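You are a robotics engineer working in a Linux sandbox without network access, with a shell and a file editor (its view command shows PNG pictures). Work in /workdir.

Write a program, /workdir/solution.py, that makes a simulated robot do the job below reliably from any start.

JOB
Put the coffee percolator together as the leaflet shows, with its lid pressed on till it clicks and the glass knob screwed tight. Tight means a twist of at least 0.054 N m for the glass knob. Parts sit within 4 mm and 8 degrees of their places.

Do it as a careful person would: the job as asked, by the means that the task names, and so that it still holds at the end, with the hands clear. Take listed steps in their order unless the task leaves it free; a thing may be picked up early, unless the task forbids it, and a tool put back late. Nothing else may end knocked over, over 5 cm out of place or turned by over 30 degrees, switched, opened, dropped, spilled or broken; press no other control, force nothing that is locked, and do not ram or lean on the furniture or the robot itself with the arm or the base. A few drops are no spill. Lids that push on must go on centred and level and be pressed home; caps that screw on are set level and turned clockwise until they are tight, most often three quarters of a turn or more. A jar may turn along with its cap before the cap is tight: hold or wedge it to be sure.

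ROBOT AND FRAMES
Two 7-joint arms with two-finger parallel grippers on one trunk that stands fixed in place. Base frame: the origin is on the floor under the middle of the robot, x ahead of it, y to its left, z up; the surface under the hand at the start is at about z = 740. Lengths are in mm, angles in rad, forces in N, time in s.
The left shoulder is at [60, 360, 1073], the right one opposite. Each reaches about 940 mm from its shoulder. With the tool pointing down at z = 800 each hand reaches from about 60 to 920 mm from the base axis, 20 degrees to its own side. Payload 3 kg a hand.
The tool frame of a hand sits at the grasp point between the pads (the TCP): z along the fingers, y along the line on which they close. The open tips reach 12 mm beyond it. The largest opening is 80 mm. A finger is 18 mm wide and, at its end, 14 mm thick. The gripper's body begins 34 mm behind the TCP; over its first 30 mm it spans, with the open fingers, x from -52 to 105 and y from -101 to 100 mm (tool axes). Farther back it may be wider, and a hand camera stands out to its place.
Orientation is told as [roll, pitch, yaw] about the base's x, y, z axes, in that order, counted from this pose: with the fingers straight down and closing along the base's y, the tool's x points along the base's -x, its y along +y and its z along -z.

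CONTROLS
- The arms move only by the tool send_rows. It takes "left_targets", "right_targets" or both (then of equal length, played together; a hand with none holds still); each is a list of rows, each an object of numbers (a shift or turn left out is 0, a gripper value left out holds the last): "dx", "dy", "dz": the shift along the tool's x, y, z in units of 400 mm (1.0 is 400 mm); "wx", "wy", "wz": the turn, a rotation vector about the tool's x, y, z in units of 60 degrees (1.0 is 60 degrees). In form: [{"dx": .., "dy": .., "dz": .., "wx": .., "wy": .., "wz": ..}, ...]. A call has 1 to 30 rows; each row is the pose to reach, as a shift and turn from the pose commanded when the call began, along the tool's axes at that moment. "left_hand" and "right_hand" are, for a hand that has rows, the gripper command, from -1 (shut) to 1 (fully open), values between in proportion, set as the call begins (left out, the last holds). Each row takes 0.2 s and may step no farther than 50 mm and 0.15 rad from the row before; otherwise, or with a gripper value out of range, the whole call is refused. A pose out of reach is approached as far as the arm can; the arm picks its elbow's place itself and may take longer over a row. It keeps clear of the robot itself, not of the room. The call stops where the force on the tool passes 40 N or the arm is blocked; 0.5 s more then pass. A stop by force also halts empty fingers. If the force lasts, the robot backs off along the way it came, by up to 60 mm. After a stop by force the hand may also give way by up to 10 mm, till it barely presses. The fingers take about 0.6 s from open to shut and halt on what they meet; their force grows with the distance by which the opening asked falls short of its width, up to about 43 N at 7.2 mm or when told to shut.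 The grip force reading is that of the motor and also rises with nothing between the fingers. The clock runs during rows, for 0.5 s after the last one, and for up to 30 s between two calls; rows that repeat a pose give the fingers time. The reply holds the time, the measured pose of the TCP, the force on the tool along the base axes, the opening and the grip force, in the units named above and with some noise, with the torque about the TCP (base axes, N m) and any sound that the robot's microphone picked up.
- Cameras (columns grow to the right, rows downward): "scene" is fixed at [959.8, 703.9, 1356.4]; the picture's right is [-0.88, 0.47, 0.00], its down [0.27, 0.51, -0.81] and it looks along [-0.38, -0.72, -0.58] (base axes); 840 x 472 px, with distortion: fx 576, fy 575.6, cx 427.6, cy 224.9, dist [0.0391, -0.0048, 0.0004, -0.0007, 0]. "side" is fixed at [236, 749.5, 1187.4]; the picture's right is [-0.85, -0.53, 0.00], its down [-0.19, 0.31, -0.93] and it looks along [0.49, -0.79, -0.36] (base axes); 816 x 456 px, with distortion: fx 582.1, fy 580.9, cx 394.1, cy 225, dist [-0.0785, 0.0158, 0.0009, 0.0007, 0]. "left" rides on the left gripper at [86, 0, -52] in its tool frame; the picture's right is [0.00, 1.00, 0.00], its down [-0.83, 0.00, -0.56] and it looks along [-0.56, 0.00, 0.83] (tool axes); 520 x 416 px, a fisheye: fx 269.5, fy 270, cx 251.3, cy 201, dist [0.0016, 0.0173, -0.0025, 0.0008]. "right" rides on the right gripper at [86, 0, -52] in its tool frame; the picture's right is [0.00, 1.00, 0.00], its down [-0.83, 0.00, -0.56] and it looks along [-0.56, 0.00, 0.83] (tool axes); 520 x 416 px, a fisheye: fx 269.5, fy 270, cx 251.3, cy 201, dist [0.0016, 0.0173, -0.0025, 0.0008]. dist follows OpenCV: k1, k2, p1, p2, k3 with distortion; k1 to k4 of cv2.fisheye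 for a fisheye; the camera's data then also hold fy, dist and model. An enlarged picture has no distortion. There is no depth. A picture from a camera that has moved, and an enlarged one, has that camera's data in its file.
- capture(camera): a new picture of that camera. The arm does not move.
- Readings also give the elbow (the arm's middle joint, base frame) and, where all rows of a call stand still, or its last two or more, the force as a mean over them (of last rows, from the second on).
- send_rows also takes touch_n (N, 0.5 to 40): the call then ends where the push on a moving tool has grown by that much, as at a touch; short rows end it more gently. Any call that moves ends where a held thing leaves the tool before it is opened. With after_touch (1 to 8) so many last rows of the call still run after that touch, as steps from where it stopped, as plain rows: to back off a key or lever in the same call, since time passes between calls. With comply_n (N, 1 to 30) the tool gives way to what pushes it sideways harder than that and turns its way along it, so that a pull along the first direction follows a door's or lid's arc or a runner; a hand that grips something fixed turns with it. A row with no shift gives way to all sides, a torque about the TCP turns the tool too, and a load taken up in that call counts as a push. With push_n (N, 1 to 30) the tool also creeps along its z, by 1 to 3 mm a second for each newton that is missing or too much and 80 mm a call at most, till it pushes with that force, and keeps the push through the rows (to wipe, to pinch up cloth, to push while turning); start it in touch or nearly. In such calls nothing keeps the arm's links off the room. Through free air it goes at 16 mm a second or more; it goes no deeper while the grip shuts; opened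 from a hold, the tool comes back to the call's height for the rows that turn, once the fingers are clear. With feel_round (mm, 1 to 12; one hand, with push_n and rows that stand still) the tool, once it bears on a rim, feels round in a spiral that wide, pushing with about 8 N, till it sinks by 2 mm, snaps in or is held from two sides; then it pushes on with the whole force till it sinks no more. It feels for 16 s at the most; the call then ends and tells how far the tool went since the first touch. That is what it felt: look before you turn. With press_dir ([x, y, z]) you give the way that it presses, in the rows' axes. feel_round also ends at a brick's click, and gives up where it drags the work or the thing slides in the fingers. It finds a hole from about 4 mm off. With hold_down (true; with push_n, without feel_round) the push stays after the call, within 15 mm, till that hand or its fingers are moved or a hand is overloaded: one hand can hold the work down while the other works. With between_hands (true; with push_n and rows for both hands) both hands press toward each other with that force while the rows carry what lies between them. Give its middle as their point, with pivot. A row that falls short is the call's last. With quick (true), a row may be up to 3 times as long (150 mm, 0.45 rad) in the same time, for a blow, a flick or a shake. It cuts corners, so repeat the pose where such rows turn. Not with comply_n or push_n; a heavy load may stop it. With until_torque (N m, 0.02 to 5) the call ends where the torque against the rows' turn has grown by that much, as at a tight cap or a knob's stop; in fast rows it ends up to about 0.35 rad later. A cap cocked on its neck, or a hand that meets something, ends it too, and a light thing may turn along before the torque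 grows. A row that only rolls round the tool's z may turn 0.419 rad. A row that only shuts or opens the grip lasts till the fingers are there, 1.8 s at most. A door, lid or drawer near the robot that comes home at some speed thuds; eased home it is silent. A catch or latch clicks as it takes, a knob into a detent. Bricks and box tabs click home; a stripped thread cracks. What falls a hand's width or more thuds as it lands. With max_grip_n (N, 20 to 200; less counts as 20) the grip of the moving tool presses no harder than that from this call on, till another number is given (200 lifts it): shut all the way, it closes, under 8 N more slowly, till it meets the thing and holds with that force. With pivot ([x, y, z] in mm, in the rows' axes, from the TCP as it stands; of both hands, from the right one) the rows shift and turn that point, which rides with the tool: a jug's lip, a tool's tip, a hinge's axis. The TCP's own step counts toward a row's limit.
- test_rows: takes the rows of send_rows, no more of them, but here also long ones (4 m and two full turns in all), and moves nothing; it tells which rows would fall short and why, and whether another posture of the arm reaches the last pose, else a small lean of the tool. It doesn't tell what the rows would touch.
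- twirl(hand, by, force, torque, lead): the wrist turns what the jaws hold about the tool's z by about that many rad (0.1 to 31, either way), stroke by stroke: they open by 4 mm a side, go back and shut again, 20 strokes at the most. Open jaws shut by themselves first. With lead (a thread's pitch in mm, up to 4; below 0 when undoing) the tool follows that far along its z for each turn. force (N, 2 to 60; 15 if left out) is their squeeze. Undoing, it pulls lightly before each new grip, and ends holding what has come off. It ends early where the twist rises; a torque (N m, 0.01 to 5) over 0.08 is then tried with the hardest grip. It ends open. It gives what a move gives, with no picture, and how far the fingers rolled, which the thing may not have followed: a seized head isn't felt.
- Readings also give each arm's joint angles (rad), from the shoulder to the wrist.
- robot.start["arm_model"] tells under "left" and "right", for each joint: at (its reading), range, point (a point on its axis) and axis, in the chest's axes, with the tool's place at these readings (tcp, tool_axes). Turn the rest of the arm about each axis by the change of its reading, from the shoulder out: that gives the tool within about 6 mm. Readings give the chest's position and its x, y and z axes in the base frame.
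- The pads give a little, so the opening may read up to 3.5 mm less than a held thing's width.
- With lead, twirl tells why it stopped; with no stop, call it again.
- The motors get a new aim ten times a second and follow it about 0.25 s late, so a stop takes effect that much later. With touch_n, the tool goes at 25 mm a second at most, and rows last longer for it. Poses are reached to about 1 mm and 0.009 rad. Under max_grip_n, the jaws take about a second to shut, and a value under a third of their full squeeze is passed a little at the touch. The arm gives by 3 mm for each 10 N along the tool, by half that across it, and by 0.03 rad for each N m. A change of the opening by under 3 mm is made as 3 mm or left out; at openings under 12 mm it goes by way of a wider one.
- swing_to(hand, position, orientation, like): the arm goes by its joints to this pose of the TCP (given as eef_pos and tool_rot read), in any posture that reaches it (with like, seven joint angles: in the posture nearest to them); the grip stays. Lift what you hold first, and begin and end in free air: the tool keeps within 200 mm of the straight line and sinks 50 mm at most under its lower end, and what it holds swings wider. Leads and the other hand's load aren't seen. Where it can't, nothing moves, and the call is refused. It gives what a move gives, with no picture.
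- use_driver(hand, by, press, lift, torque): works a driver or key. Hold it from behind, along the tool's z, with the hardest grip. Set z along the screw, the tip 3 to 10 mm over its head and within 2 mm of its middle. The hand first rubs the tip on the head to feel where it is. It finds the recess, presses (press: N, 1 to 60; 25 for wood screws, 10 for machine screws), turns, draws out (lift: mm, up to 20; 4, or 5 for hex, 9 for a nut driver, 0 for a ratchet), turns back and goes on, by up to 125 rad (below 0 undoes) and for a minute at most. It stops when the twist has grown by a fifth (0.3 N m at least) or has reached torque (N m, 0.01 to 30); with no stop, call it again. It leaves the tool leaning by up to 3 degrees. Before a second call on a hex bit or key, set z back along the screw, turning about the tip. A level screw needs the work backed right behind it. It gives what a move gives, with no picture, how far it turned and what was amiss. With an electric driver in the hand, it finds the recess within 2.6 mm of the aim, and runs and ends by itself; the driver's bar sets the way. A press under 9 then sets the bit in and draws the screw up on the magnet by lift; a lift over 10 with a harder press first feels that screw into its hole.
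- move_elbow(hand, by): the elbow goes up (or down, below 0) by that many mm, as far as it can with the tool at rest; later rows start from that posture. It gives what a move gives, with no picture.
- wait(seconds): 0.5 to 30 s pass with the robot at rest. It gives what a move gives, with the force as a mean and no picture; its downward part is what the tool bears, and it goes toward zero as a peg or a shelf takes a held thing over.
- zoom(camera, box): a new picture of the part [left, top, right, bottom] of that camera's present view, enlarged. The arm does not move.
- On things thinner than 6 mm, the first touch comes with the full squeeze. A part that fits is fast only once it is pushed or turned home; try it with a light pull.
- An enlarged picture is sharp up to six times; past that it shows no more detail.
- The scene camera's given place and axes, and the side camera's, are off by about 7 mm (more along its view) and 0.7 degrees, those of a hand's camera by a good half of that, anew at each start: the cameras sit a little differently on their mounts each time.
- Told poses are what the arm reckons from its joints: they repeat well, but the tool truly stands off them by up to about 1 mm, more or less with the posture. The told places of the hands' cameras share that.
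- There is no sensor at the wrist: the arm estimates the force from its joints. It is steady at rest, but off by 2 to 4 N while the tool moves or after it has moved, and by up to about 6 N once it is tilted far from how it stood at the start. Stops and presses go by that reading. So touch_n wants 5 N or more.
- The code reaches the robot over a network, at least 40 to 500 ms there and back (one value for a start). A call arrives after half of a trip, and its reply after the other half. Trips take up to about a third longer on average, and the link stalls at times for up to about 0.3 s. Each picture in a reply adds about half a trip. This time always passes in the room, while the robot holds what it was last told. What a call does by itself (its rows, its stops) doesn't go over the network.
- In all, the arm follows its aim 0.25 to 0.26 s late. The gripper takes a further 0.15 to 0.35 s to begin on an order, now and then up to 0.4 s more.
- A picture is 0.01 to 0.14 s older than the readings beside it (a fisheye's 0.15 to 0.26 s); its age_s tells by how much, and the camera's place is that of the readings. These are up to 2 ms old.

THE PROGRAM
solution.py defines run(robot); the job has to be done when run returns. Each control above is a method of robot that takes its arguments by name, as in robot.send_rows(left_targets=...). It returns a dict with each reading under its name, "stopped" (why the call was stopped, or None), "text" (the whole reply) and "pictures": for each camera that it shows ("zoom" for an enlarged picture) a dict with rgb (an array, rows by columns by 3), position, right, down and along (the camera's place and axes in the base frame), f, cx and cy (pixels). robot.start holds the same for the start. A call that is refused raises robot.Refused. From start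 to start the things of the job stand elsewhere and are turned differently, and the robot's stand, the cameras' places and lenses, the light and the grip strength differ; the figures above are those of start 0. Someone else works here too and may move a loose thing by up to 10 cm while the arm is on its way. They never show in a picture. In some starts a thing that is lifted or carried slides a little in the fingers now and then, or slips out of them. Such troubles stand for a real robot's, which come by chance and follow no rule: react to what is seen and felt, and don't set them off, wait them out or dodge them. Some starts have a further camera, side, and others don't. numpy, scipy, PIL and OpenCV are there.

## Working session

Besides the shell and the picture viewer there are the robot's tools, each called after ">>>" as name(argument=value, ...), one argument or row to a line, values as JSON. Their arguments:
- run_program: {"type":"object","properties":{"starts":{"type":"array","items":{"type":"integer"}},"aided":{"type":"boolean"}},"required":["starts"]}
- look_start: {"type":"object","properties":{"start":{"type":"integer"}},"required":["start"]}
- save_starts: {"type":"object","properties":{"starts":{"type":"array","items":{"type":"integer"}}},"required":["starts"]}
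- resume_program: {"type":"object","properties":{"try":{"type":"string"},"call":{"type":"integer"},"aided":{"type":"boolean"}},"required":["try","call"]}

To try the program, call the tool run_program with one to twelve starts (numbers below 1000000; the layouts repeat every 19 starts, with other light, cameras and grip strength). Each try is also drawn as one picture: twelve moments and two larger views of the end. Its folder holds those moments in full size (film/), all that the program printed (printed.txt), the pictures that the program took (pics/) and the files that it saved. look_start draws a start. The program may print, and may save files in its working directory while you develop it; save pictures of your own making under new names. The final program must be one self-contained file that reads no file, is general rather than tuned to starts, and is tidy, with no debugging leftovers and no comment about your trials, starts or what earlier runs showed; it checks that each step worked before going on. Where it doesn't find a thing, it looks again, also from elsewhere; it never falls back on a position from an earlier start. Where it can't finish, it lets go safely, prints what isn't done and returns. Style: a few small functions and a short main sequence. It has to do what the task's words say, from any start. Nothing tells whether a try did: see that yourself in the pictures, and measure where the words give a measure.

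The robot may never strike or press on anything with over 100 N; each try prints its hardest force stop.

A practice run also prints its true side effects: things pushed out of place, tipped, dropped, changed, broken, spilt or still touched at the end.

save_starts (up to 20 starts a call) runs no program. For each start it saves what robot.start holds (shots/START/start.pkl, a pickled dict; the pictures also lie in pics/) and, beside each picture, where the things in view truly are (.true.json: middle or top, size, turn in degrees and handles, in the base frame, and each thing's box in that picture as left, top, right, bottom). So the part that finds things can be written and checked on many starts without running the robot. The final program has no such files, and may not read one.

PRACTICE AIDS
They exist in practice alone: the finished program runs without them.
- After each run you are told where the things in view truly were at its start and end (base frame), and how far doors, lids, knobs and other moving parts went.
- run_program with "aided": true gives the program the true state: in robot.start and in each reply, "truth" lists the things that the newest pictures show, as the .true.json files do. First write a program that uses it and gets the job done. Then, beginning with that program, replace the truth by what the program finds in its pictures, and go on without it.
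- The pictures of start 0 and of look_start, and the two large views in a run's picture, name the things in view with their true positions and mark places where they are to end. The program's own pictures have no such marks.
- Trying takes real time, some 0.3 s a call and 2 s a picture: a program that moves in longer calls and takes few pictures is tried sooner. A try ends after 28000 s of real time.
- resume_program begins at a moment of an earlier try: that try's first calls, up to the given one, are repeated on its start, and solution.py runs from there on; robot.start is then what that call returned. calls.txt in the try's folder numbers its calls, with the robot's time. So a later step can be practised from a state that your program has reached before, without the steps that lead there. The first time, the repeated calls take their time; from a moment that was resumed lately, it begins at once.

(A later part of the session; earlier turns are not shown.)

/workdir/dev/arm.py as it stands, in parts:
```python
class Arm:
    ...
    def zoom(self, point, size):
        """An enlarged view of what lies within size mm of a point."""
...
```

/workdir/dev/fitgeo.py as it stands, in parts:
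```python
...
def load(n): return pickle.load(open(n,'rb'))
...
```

View /workdir/dev/a.png

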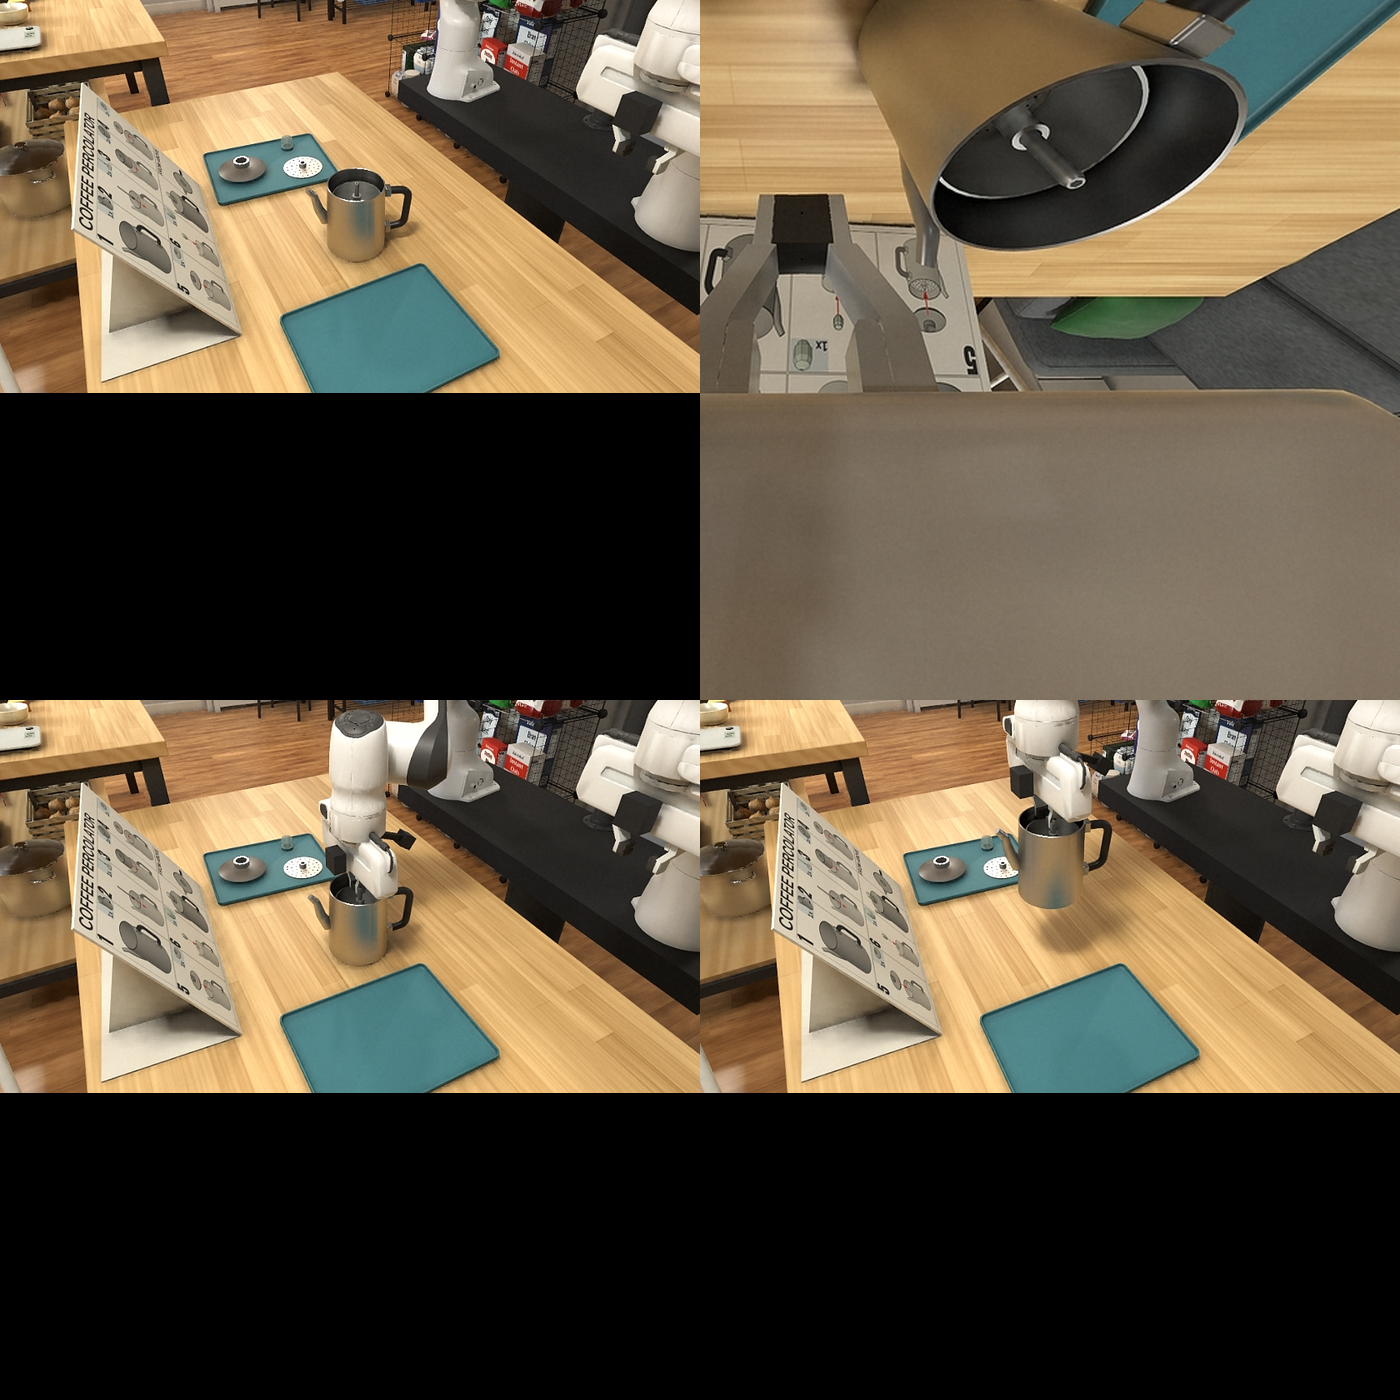

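```bash
cd /workdir; grep -n -E 'cal |stops so far|^shut|^touch' runs/008_start0/printed.txt | head -23 | cut -c1-200 | sed -n '6,23p'; sed -n 56,76p runs/008_start0/calls.txt | tr '\n' ';'; cd runs/008_start0/pics; python3 - <<'EOF'
import json,glob,numpy as np
for f in sorted(glob.glob('*zoom.json'))[18:25]:
    p=json.load(open(f)); A=np.array([p['right'],p['down'],p['along']]).T
    R=A@np.array([[0, 1, 0], [-0.826, 0, -0.5635], [-0.5635, 0, 0.826]]); print(f,(np.array(p['position'])-R@[86,0,-52]).round())
EOF
```

```text
7:  cal plate [ 627.66 -162.2   750.37] [ -0.24   0.65 100.  ] [1. 1.] None
8:  cal plate [ 630.02 -164.91  750.58] [ -0.83   0.06 100.  ] [1. 1.] None
9:  cal plate [ 628.43 -164.11  751.71] [ -0.64   0.37 100.  ] [1. 1.] None
10:  cal plate [ 628.41 -160.88  750.31] [  0.03   0.72 100.  ] [1. 1.] None
11:  cal plate [ 630.07 -159.13  751.13] [  0.23   0.48 100.  ] [1. 1.] None
13:  cal pot [638.07 109.63 743.61] [  0.58  -0.1  100.  ] [0.98 0.98] None
14:  cal pot [644.37 111.53 742.81] [ -0.64   0.24 100.  ] [0.94 0.88] None
15:  cal pot [640.53 109.78 744.08] [  0.1    0.13 100.  ] [1.   0.97] None
16:  cal pot [635.84 110.12 743.85] [  0.42  -0.58 100.  ] [0.94 0.96] None
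17:  cal pot [636.21 113.18 743.35] [ -0.27  -0.26 100.  ] [1.   0.84] None
19:  cal basket [761.36 319.79 745.97] [  0.1    0.15 100.  ] [1.   0.91 0.54 1.  ] None
20:  cal basket [765.34 322.83 745.9 ] [ -0.1    0.76 100.  ] [1.   0.97 0.89 1.  ] None
21:  cal basket [763.05 320.04 746.28] [ -0.1    0.68 100.  ] [1.   0.69 0.43 1.  ] None
22:  cal basket [758.29 320.76 746.38] [  0.24   0.06 100.  ] [1.   0.72 0.43 1.  ] None
23:  cal basket [757.52 322.86 746.33] [  0.15  -0.19 100.  ] [1.   0.97 0.48 1.  ] None
27:shut t 77.9 [636.6 326.5 865.5] [-0.003, 0.005, -0.002] F [ 1.2 -1.   1.6] Tz 0.18 w 8.0  ['stops so far: 1, the hardest at 50 N']
32:touch t 95.2 [638.5 114.7 865.5] [-0.003, 0.005, -0.003] F [-0.1  0.9  1.6] Tz 0.0 w 8.0 stopped in row 26 (left hand): the force on the tool changed by as much as was asked; the  ['stops so far: 1
38:shut t 111.7 [761.2 324.1 785.6] [-0.005, 0.004, -0.003] F [-0.8  0.9  1.2] Tz 0.09 w 13.4  ['stops so far: 1, the hardest at 50 N']
56 83.4 s zoom;57 85.7 s send_rows;58 85.8 s zoom;59 87.3 s send_rows;60 88.3 s send_rows;61 88.4 s capture;62 95.2 s send_rows;63 95.3 s capture;64 97.4 s send_rows;65 99.6 s send_rows;66 99.7 s capture;67 101.2 s send_rows;68 101.3 s zoom;69 101.5 s capture;70 103.9 s send_rows;71 104.0 s zoom;72 105.9 s send_rows;73 107.5 s send_rows;74 109.5 s send_rows;75 111.7 s send_rows;76 113.1 s send_rows;049_zoom.json [ 689.  253. 1068.]
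051_zoom.json [801. 334. 939.]
054_zoom.json [635. 326. 993.]
069_zoom.json [ 639.  213. 1036.]
071_zoom.json [ 639.  114. 1021.]
083_zoom.json [ 656.  115. 1011.]
086_zoom.json [760. 325. 949.]
```

```bash
cd /workdir; head -6 runs/008_start0/printed.txt | cut -c1-330; sed -n 1,52p runs/008_start0/calls.txt | grep -v zoom | tr '\n' ';' | sed 's/send_rows//g'; echo; cd runs/008_start0/pics; python3 - <<'EOF'
import json,glob,numpy as np
for f in sorted(glob.glob('*zoom.json'))[0:20]:
    p=json.load(open(f)); A=np.array([p['right'],p['down'],p['along']]).T
    R=A@np.array([[0, 1, 0], [-0.826, 0, -0.5635], [-0.5635, 0, 0.826]]); print(f[:3],(np.array(p['position'])-R@[86,0,-52]).round(),round(np.arctan2(-R[1,0],-R[0,0]),2),end=' | ')
EOF
```

```text
  cal pot [635.72 112.57 748.36] [ -0.12   0.63 100.  ] [0.98 0.99] None
  cal pot [639.59 109.64 747.96] [-1.05 -0.21 99.99] [0.96 0.83] None
  cal pot [633.3  115.84 756.23] [-1.25 -0.1  99.99] [0.99 0.99] stopped in row 7 (left hand): the force on the tool passed its limit at 50 N (the readings are from after the stop) (hand on the other arm); the commanded pose is now the measured one
  cal pot [635.85 113.79 748.63] [  0.01   0.24 100.  ] [0.98 1.  ] None
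  cal pot [638.91 116.95 748.27] [  0.12   0.1  100.  ] [1.   0.87] None
mount pot [-1.13 -0.93  9.35  0.29  0.27  0.37] foot [639.38 113.09] truth [639.47 113.13 740.  ] res 2.6882889891294535
1 2.6 s ;3 6.0 s ;5 8.7 s ;7 12.1 s ;9 14.6 s ;11 18.0 s ;13 21.3 s ;15 23.9 s ;17 27.2 s ;19 29.7 s ;21 33.2 s ;22 35.8 s ;24 39.4 s ;26 41.9 s ;28 45.4 s ;30 47.9 s ;32 51.3 s ;34 54.7 s ;36 57.3 s ;38 60.7 s ;40 63.3 s ;42 63.8 s capture;43 66.9 s ;45 68.5 s ;46 69.7 s ;47 70.7 s ;48 71.7 s ;49 72.7 s ;50 73.7 s ;51 75.7 s ;52 77.9 s ;
002 [ 639.  113. 1025.] -0.0 | 005 [ 673.   96. 1022.] 1.3 | 007 [ 576.  142. 1125.] 0.66 | 010 [ 567.   42. 1155.] -0.59 | 012 [ 663.  112. 1024.] -1.29 | 015 [ 632. -163.  940.] 0.01 | 017 [ 675. -172.  940.] 1.31 | 020 [ 561.  -92. 1025.] 0.61 | 022 [ 562. -234. 1025.] -0.59 | 025 [ 671. -151.  940.] -1.29 | 029 [ 641.  117. 1053.] -0.01 | 031 [ 681.  103. 1022.] 1.3 | 034 [ 568.  184. 1153.] 0.6 | 036 [ 569.   42. 1154.] -0.6 | 039 [ 681.  124. 1022.] -1.3 | 041 [760. 324. 941.] 0.0 | 044 [801. 314. 940.] 1.3 | 046 [ 689.  395. 1067.] 0.6 | 049 [ 689.  253. 1068.] -0.6 | 051 [801. 334. 939.] -1.3 | 
```

```bash
cd /workdir; ls; ls dev runs; wc -l dev/*.py solution.py; cat dev/vis.py dev/vis2.py
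```

```text
dev
pics
runs
shots
solution.py
start0
dev:
a.png
arm.py
b.png
base.py
dbg.py
fitgeo.py
geo.py
m_left.png
m_right.png
m_scene.png
mont.py
obs0.pkl
obs5.pkl
s6.py
t_cal.py
t_cal2.py
t_rad.py
t_wide.py
tools.py
v1.py
vis.py
vis2.py

runs:
002_start0
003_start2
003_start4
004_start2
004_start4
005_start0
006_start0
007_start0
007_start5
008_start0
   70 dev/arm.py
   32 dev/base.py
   17 dev/dbg.py
   70 dev/fitgeo.py
    8 dev/geo.py
   11 dev/mont.py
  325 dev/s6.py
   10 dev/t_cal.py
   20 dev/t_cal2.py
   26 dev/t_rad.py
   20 dev/t_wide.py
   17 dev/tools.py
  179 dev/v1.py
   99 dev/vis.py
   57 dev/vis2.py
  331 solution.py
 1292 total
from collections import namedtuple

import cv2
import numpy as np
from scipy.optimize import least_squares
from scipy.spatial.transform import Rotation

UP = np.array([0.0, 0.0, 1.0])
TABLE = 740.0
DOWN = np.diag([-1.0, 1.0, -1.0])
CAMERA_AT = np.array([86.0, 0.0, -52.0])
CAMERA_AXES = np.array([[0, 1, 0], [-0.826, 0, -0.5635], [-0.5635, 0, 0.826]]).T

Part = namedtuple("Part", "name height rings")
Pose = namedtuple("Pose", "foot axis")
POT = Part("pot", 135, [(48, 135, 0), (50.05, 135, 0)])
STEM = Part("stem", 133, [(42, 1.5, 0), (7.8, 61, 0), (3, 133, -1), (1.8, 133, 1)])
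BASKET = Part("basket", 46, [(42.9, 46, 0), (41.05, 46, 0), (7.5, 46, 0), (4.55, 46, 1)])
PLATE = Part("plate", 15, [(43.93, 3, 0), (4.55, 15, 1)])
LID = Part("lid", 32, [(51.9, 10, 0), (17.03, 32, 0), (12.38, 32, 1)])


def unit(v):
    return v / (np.linalg.norm(v, axis=-1, keepdims=True) + 1e-12)


def tool_axes(yaw=0.0, pitch=0.0, roll=0.0):
    return Rotation.from_euler("xyz", [roll, pitch, yaw]).as_matrix() @ DOWN


def circle(axis, count):
    """Unit vectors all round an axis, or round each of many."""
    first = unit(np.cross([0.01, 1.0, 0.0], axis))[..., None, :]
    second = np.cross(np.asarray(axis)[..., None, :], first)
    turn = np.linspace(0, 2 * np.pi, count, endpoint=False)[:, None]
    return first * np.cos(turn) + second * np.sin(turn)


class View:
    """A picture with the corrected place of its camera."""

    def __init__(self, picture, mount=np.zeros(6)):
        self.picture = picture
        told = np.column_stack([picture[k] for k in ("right", "down", "along")])
        self.origin = picture["position"] + told @ mount[:3]
        self.axes = told @ Rotation.from_rotvec(mount[3:] / 100).as_matrix()
        self.centre = np.array([picture["cx"], picture["cy"]])
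        self.focal = np.array([picture["f"], picture.get("fy", picture["f"])])

    def pixels(self, points):
        q = (points - self.origin) @ self.axes
        if self.picture.get("model") != "fisheye":
            return q[..., :2] / np.maximum(q[..., 2:], 1) * self.focal + self.centre
        off = np.hypot(q[..., :1], q[..., 1:2]) + 1e-9
        angle = np.arctan2(off, q[..., 2:])
        angle = angle * np.polyval([*self.picture["dist"][3::-1], 1], angle ** 2)
        return q[..., :2] / off * angle * self.focal + self.centre

    def rays(self, pixels):
        return np.c_[(pixels - self.centre) / self.focal, np.ones(len(pixels))] @ self.axes.T

    def scale(self, point):
        """Pixels to a millimetre."""
        return self.focal[0] / np.linalg.norm(point - self.origin)

    def smooth(self, blur):
        return cv2.GaussianBlur(self.picture["rgb"].astype(np.float32), (0, 0), blur)

    def grain(self, blur):
        """Edge directions as complex numbers of doubled angle, about 1 long on any clear edge."""
        image = self.smooth(blur)
        grain = ((cv2.Sobel(image, -1, 1, 0) + 1j * cv2.Sobel(image, -1, 0, 1)) ** 2).sum(2) * (blur / 8) ** 2
        return np.pad(grain / (np.abs(grain) + 60), 1)


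def agreement(view, grain, rings, feet, axes):
    """For many poses at once: how well the picture's edges follow the rings (1 at best)."""
    total = 0
    for radius, height, _ in rings:
        uv = view.pixels((feet + height * axes)[:, None] + radius * circle(axes, 12 + int(radius / 2)))
        along = (np.roll(uv, 1, 1) - np.roll(uv, -1, 1)) @ [1, 1j]
        u, v = np.clip(uv + 1.5, 0, np.array(grain.shape[::-1]) - 1).astype(int).transpose(2, 0, 1)
        total = total - radius ** 0.5 * (grain[v, u] * along.conj() ** 2 / (np.abs(along) ** 2 + 1e-9)).real.mean(1)
    return total / sum(ring[0] ** 0.5 for ring in rings)


def grid(middle, spans, step):
    """Points in a box about the middle."""
    ticks = [np.arange(-(span // step), span // step + 1) * step for span in spans]
    return middle + np.stack(np.meshgrid(*ticks), -1).reshape(-1, 3)


def peaks(points, scores, count, apart=25):
    """Indices of the best scores that lie apart."""
    scores, found = scores.copy(), []
    for _ in range(count):
        found.append(scores.argmax())
        scores[np.linalg.norm(points - points[found[-1]], axis=1) < apart] = -np.inf
    return found


def polish(view, rings, pose, shift, lean, pivot=0.0):
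    """Search about a pose, coarse to fine: within shift (mm, by axis) and lean (rad) about a height."""
    random = np.random.default_rng(0)
    spread = np.r_[shift, lean, lean]
    best = np.zeros((1, 5))

    def poses(x):
        axes = unit(pose.axis + x[:, 3:] @ circle(pose.axis, 4)[:2])
        return pose.foot + x[:, :3] + pivot * (pose.axis - axes), axes

    for share, blur in ((1, 1.6), (0.25, 0.9), (0.08, 0.5), (0.03, 0.3)):
        tries = best[random.integers(len(best), size=4000)] + random.uniform(-1, 1, (4000, 5)) * spread * share
        tries = np.clip(np.r_[best, tries], -spread, spread)
        scores = agreement(view, view.grain(max(1, blur * view.scale(pose.foot))), rings, *poses(tries))
        best = tries[np.argsort(-scores)[:12]]
    return Pose(*(x[0] for x in poses(best)))


def edge_pixels(view, ring, pose, width):
    """Where the picture shows the ring's edge, at up to 90 places round it."""
    radius, height, sign = ring
    across = np.arange(-2 * width - 0.3, 2 * width + 0.3, 0.05)
    points = pose.foot + height * pose.axis + circle(pose.axis, 90)[:, None] * (radius + across)[:, None]
    profile = cv2.remap(view.smooth(1.0), view.pixels(points).astype(np.float32), None, cv2.INTER_CUBIC)
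    step = profile[:, 8:] - profile[:, :-8]
    strength = sign * step.mean(2) if sign else np.abs(step).mean(2)
    crest = (strength > 4) & (strength >= np.roll(strength, 1, 1)) & (strength >= np.roll(strength, -1, 1))
    crest[:, [0, -1]] = False
    weight = crest * strength * np.exp(-(across[4:-4] / width) ** 2 / 2)
    return view.pixels(points[np.arange(90), weight.argmax(1) + 4][crest.any(1)])


def misses(view, ring, pixels, pose):
    """How far these pixels lie outside the ring, in its plane."""
    rays, middle = view.rays(pixels), pose.foot + ring[1] * pose.axis
    hits = view.origin + rays * ((middle - view.origin) @ pose.axis / (rays @ pose.axis))[:, None]
    return np.linalg.norm(hits - middle, axis=1) - ring[0]


def fit(view, rings, guess, shift, lean, pivot=0.0):
    """The pose that lays the rings on the picture's edges, and the share of each ring that is seen there."""
    near = polish(view, rings, guess, shift, lean, pivot)
    free = np.r_[shift, lean * 50, lean * 50] + 1e-3

    def pose(x):
        return Pose(near.foot + x[:3], unit(near.axis + x[3:] / 50 @ circle(near.axis, 4)[:2]))

    def errors(x):
        return [misses(view, ring, pixels, pose(x)) for ring, pixels in zip(rings, edges)]

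    x = np.zeros(5)
    for width in (0.8, 0.5, 0.5):
        edges = [edge_pixels(view, ring, pose(x), width) for ring in rings]
        x = least_squares(lambda x: np.concatenate(errors(x) + [x / free]), x, loss="cauchy", f_scale=0.25).x
    return pose(x), np.array([np.sum(np.abs(e) < 0.3) / 90 for e in errors(x)])
```

```bash
cd /workdir; cat dev/arm.py dev/dbg.py dev/tools.py dev/mont.py; sed -n '/^def calibrate/,$p' solution.py
```

```text
class Arm:
    """One arm with its hand camera."""

    def __init__(self, robot, side):
        self.robot, self.side, self.mount = robot, side, np.zeros(6)
        self.shoulder = np.add(robot.start["chest position"], robot.start["arm_model"][side]["point"][0])
        self.outward = np.sign(self.shoulder[1])
        self.read(robot.start)
        self.aim = self.pos, self.axes

    def read(self, reply):
        self.pos = np.array(reply[self.side + "_eef_pos"])
        self.axes = tool_axes(*reply[self.side + "_tool_rot"][::-1])
        self.width = reply[self.side + "_grip_width"]
        self.force = np.array(reply[self.side + "_wrist_force"])
        self.reply = reply
        return reply

    def overreach(self, pos, axes=DOWN):
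        """By how much the wrist would be too far from the shoulder."""
        wrist = (pos - 207 * axes[:, 2] - self.shoulder) @ axes
        return np.hypot(np.hypot(*wrist[:2]) - 88, wrist[2]) - 708

    def move(self, pos=None, axes=None, step=35.0, rest=1, opening=None, **options):
        """A straight move in rows of step mm, and rest rows standing still."""
        start, frame = self.aim
        pos, axes = start if pos is None else np.array(pos, float), frame if axes is None else axes
        shift, turn = (pos - start) @ frame, Rotation.from_matrix(frame.T @ axes).as_rotvec()
        count = int(np.clip(np.ceil(max(np.linalg.norm(shift) / step, np.linalg.norm(turn) / 0.13)), 1, 30 - rest))
        whole = np.r_[shift / 400, turn / np.radians(60)]
        options[self.side + "_targets"] = [
            dict(zip(("dx", "dy", "dz", "wx", "wy", "wz"), (whole * min(1, i / count)).tolist()))
            for i in range(1, count + rest + 1)]
        if opening is not None:
            options[self.side + "_hand"] = opening / 40 - 1
        reply = self.read(self.robot.send_rows(**options))
        strayed = Rotation.from_matrix(self.axes.T @ axes).magnitude() > 0.025
        if reply["stopped"] or strayed or np.linalg.norm(self.pos - pos) > 3:
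            pos = self.pos
        self.aim = pos, self.axes if strayed else axes
        return reply

    def steer(self, offset, target):
        """Bring a point that rides with the tool over the target, by the measured pose."""
        for _ in range(4):
            miss = (target - self.pos - self.axes @ offset) * [1, 1, 0]
            if np.linalg.norm(miss) < 0.4:
                break
            self.move(self.aim[0] + miss)

    def zoom(self, point, size):
        """An enlarged view of what lies within size mm of a point."""
        lens = self.robot.start["pictures"][self.side]
        q = (point - self.pos - self.axes @ CAMERA_AT) @ self.axes @ CAMERA_AXES
        middle = unit(q[:2]) * np.arccos(unit(q)[2]) * lens["f"] + [lens["cx"], lens["cy"]]
        half = max(44, lens["f"] * np.arctan(size / np.linalg.norm(q)))
        limit = np.array(lens["rgb"].shape[1::-1]) - 1
        middle = np.clip(middle, half, limit - half)
        box = np.r_[middle - half, middle + half].astype(int).tolist()
        return View(self.robot.zoom(camera=self.side, box=box)["pictures"]["zoom"], self.mount)

    def face(self, point, distance, axes=DOWN, aside=(0, -0.25)):
        """Put the camera that far from a point, as well as the arm reaches at a safe height."""
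        pos = point - distance * axes @ CAMERA_AXES @ unit(np.r_[aside, 1.0]) - axes @ CAMERA_AT
        pos[2] = max(pos[2], TABLE + 200)
        while self.overreach(pos, axes) > -10:
            pos[:2] += 5 * unit(self.shoulder[:2] - pos[:2])
        self.move(pos, axes, rest=2)


np.set_printoptions(precision=2, suppress=True, linewidth=160)
def show(self, tag):
    r, k = self.reply, self.side
    extra = [l[:150] for l in r['text'].split('\n') if not l.startswith(('left', 'right', 'chest', 'time', 'stopped'))]
    print(tag, 't', r['time'], self.pos, r[k+'_tool_rot'], 'F', self.force, 'Tz', r[k+'_wrist_torque'][2], 'w', self.width, (r['stopped'] or '')[:90], extra or '')
Arm.show = show
def truth(r):
    t = r['truth']['things'] if isinstance(r['truth'], dict) else r['truth']
    return {x['name'].split()[-1]: x for x in t}
def true_foot(r, name):
    t = truth(r)[name]
    return np.r_[t['centre'][:2], t['foot_top_z'][0]]
def tell(robot, *names):
    T = truth(robot.capture(camera='scene'))
    print('TRUTH', *[f"{n} {T[n]['centre'][:2]} z{T[n]['foot_top_z']} t{T[n]['tilt']} y{T[n]['yaw']};".replace('.0','') for n in names if n in T])
import json, glob, os, cv2, numpy as np
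def pic(path):
    path=path.replace('.png','').replace('.json','')
    p=json.load(open(path+'.json')); p={k:(np.array(v) if isinstance(v,list) else v) for k,v in p.items()}
    p['rgb']=cv2.imread(path+'.png')[...,::-1].copy(); return p
def draw(S, view, rings, pose, img=None, col=(255,0,0), n=40, k=1):
    img=view.picture['rgb'].copy() if img is None else img
    for r,h,_ in rings:
        for u,v in view.pixels(pose.foot+h*pose.axis+r*S.circle(pose.axis,n if r>10 else 10)):
            cv2.circle(img,(int(round(u*16)),int(round(v*16))),k*16,col,-1,cv2.LINE_AA,4)
    return img
def sheet(path, ims, cols, W=None):
    if W: ims=[cv2.resize(i,(W,int(W*i.shape[0]/i.shape[1])),interpolation=cv2.INTER_AREA) for i in ims]
    h=max(i.shape[0] for i in ims); w=max(i.shape[1] for i in ims)
    M=np.zeros((h*((len(ims)+cols-1)//cols),w*cols,3),np.uint8)
    for k,i in enumerate(ims): M[(k//cols)*h:(k//cols)*h+i.shape[0],(k%cols)*w:(k%cols)*w+i.shape[1]]=i
    cv2.imwrite(path,M[...,::-1])
import sys
from PIL import Image
def mont(out, files, cols, W=None):
    ims=[Image.open(f).convert('RGB') for f in files]
    if W: ims=[im.resize((W,int(im.size[1]*W/im.size[0])),Image.LANCZOS) for im in ims]
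    w=max(i.size[0] for i in ims); h=max(i.size[1] for i in ims)
    M=Image.new('RGB',(w*cols,h*((len(ims)+cols-1)//cols)))
    for i,im in enumerate(ims): M.paste(im,((i%cols)*w,(i//cols)*h))
    M.save(out); print(M.size,[i.size for i in ims][:8])
if __name__=='__main__':
    mont(sys.argv[1], sys.argv[4:], int(sys.argv[2]), int(sys.argv[3]) or None)
def calibrate(arm, part, foot):
    shots = []
    h = part.rings[0][1] * UP
    for yaw, dist, aside in ((0, 220, (0, -0.2)), (1.3, 220, (0.2, -0.2)), (0.6, 360, (-0.3, -0.3)), (-0.6, 360, (0.3, -0.3)), (-1.3, 220, (-0.2, -0.2))):
        arm.face(foot + h, dist, tool_axes(yaw), aside)
        view = View(arm.zoom(foot + h, 72).picture)
        pose, share = fit(view, part.rings, Pose(foot, UP), (15, 15, 15), 0.02)
        shots.append((view, (pose.foot + h[2] * pose.axis - view.origin) @ view.axes, pose.axis @ view.axes))
        print('  cal', part.name, pose.foot, pose.axis * 100, share, arm.reply['stopped'])
    def errors(x):
        out = [x[:6] * [.1, .1, .05, .4, .4, .4]]
        for v, p, a in shots:
            w = View(v.picture, x[:6])
            out += [(w.origin + w.axes @ p - h - np.r_[x[6:], foot[2]]) / 0.3, (w.axes @ a)[:2] / 0.002]
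        return np.concatenate(out)
    x = least_squares(errors, np.r_[np.zeros(6), foot[:2]], loss="soft_l1").x
    arm.mount = x[:6]
    print('mount', part.name, arm.mount, 'foot', x[6:], 'truth', foot, 'res', np.abs(errors(x)).mean())

def run(robot):
    L, R = Arm(robot, 'left'), Arm(robot, 'right')
    F = {n: true_foot(robot.start, n) for n in ('pot','stem','basket','plate','lid','knob')}
    yaw = np.radians(truth(robot.start)['pot']['yaw']); F['pot'] -= 8 * np.array([np.cos(yaw), np.sin(yaw), 0])
    calibrate(R, POT, F['pot'])
    calibrate(R, PLATE, F['plate'])
    R.move([420,-430,1050], DOWN)
    calibrate(L, POT, F['pot'])
    calibrate(L, BASKET, F['basket'])
    KNOB = Part('knob', 34, None)
    potg = F['pot']
    for arm, part, grip, op in ((L, STEM, 121, 30), (L, BASKET, 43, 35), (R, PLATE, 16.5, 35), (R, LID, 34, 55), (R, KNOB, 25, 50)):
        print('-----', part.name)
        r = robot.capture(camera='scene'); foot = true_foot(r, part.name) if part.name in truth(r) else F[part.name]
        if part.rings:
            arm.face(foot + part.height / 2 * UP, 250)
            view = arm.zoom(foot + part.height / 2 * UP, 75)
            pose, share = fit(view, part.rings, Pose(foot, UP), (10, 10, 4), 0.02)
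            print('locate', pose.foot, pose.axis, share, 'truth', foot)
            foot = pose.foot
        arm.move(np.r_[foot[:2], 940], DOWN, opening=op)
        arm.move(foot + (grip + 30) * UP)
        arm.steer(np.zeros(3), foot)
        arm.move(np.r_[arm.aim[0][:2], foot[2] + grip], step=8, touch_n=8)
        arm.move(opening=0, rest=5); arm.show('shut')
        held = Pose((foot - arm.pos) @ arm.axes, UP @ arm.axes)
        arm.move(arm.aim[0] + 30 * UP, step=10)
        arm.move(np.r_[arm.aim[0][:2], 915 + grip + (15 if part is KNOB else 0)], step=25)
        arm.move(np.r_[potg[0], potg[1] + 100 * arm.outward, arm.aim[0][2]], step=25, rest=2)
        view = arm.zoom(potg + 135 * UP, 72)
        if part is KNOB:
            pot, share = fit(view, LID.rings, Pose(potg + 127 * UP, UP), (8, 8, 8), 0.02)
        else:
            pot, share = fit(view, POT.rings, Pose(np.r_[potg[:2], 740], UP), (20, 20, 1), 0.005)
        print('pot', pot.foot, pot.axis, share)
        target = potg = np.r_[pot.foot[:2], 740]
        if part in (BASKET, PLATE):
            tip, share = fit(view, STEM.rings[2:], Pose(pot.foot + 4 * UP, UP), (4, 4, 0), 0)
            print('tip', tip.foot, share)
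            target = tip.foot
        arm.move(np.r_[target[:2], arm.aim[0][2] - 15], step=25, rest=2)
        view = arm.zoom(arm.pos + arm.axes @ held.foot + (part.height * 0.5) * UP, 80 if part.rings else 30)
        if part.rings:
            pose, share = fit(view, part.rings, Pose(arm.pos + arm.axes @ held.foot, arm.axes @ held.axis), (4, 4, 4), 0.1, grip)
            seen = Pose((pose.foot - arm.pos) @ arm.axes, pose.axis @ arm.axes)
            print('held', held.foot, held.axis, 'seen', seen.foot, seen.axis * 100, share)
            held = seen
            p2, share = fit(view, POT.rings, pot, (3, 3, 0.2), 0.002); print('pot again', p2.foot, share)
        arm.move(arm.aim[0] - 15 * UP)
        arm.steer(held.foot, target)
        tell(robot, 'pot', part.name)
        arm.move(arm.aim[0] - 170 * UP * (1 if part is STEM else 0.6), step=6, touch_n=8); arm.show('touch')
        print('foot at', arm.pos + arm.axes @ held.foot - potg)
        tell(robot, 'pot', part.name)
        if part is LID:
            for n in (10, 20, 28):
                arm.move(rest=8, push_n=n); arm.show('push')
                tell(robot, 'pot', part.name)
        if part is KNOB:
            for k in range(3):
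                arm.read(robot.twirl(hand=arm.side, by=6, force=20, torque=0.08, lead=2)); arm.show('twirl')
                tell(robot, 'pot', 'lid', part.name)
            arm.aim = arm.pos, arm.axes
        arm.move(opening=op - 5, rest=5)
        arm.move(np.r_[arm.aim[0][:2], 960], step=15)
        tell(robot, part.name)
        arm.face(potg + 135 * UP, 200); arm.zoom(potg + 135 * UP, 72)
        if part is BASKET: arm.move([420, 430, 1050])
    R.move([420,-430,1050], DOWN)
```

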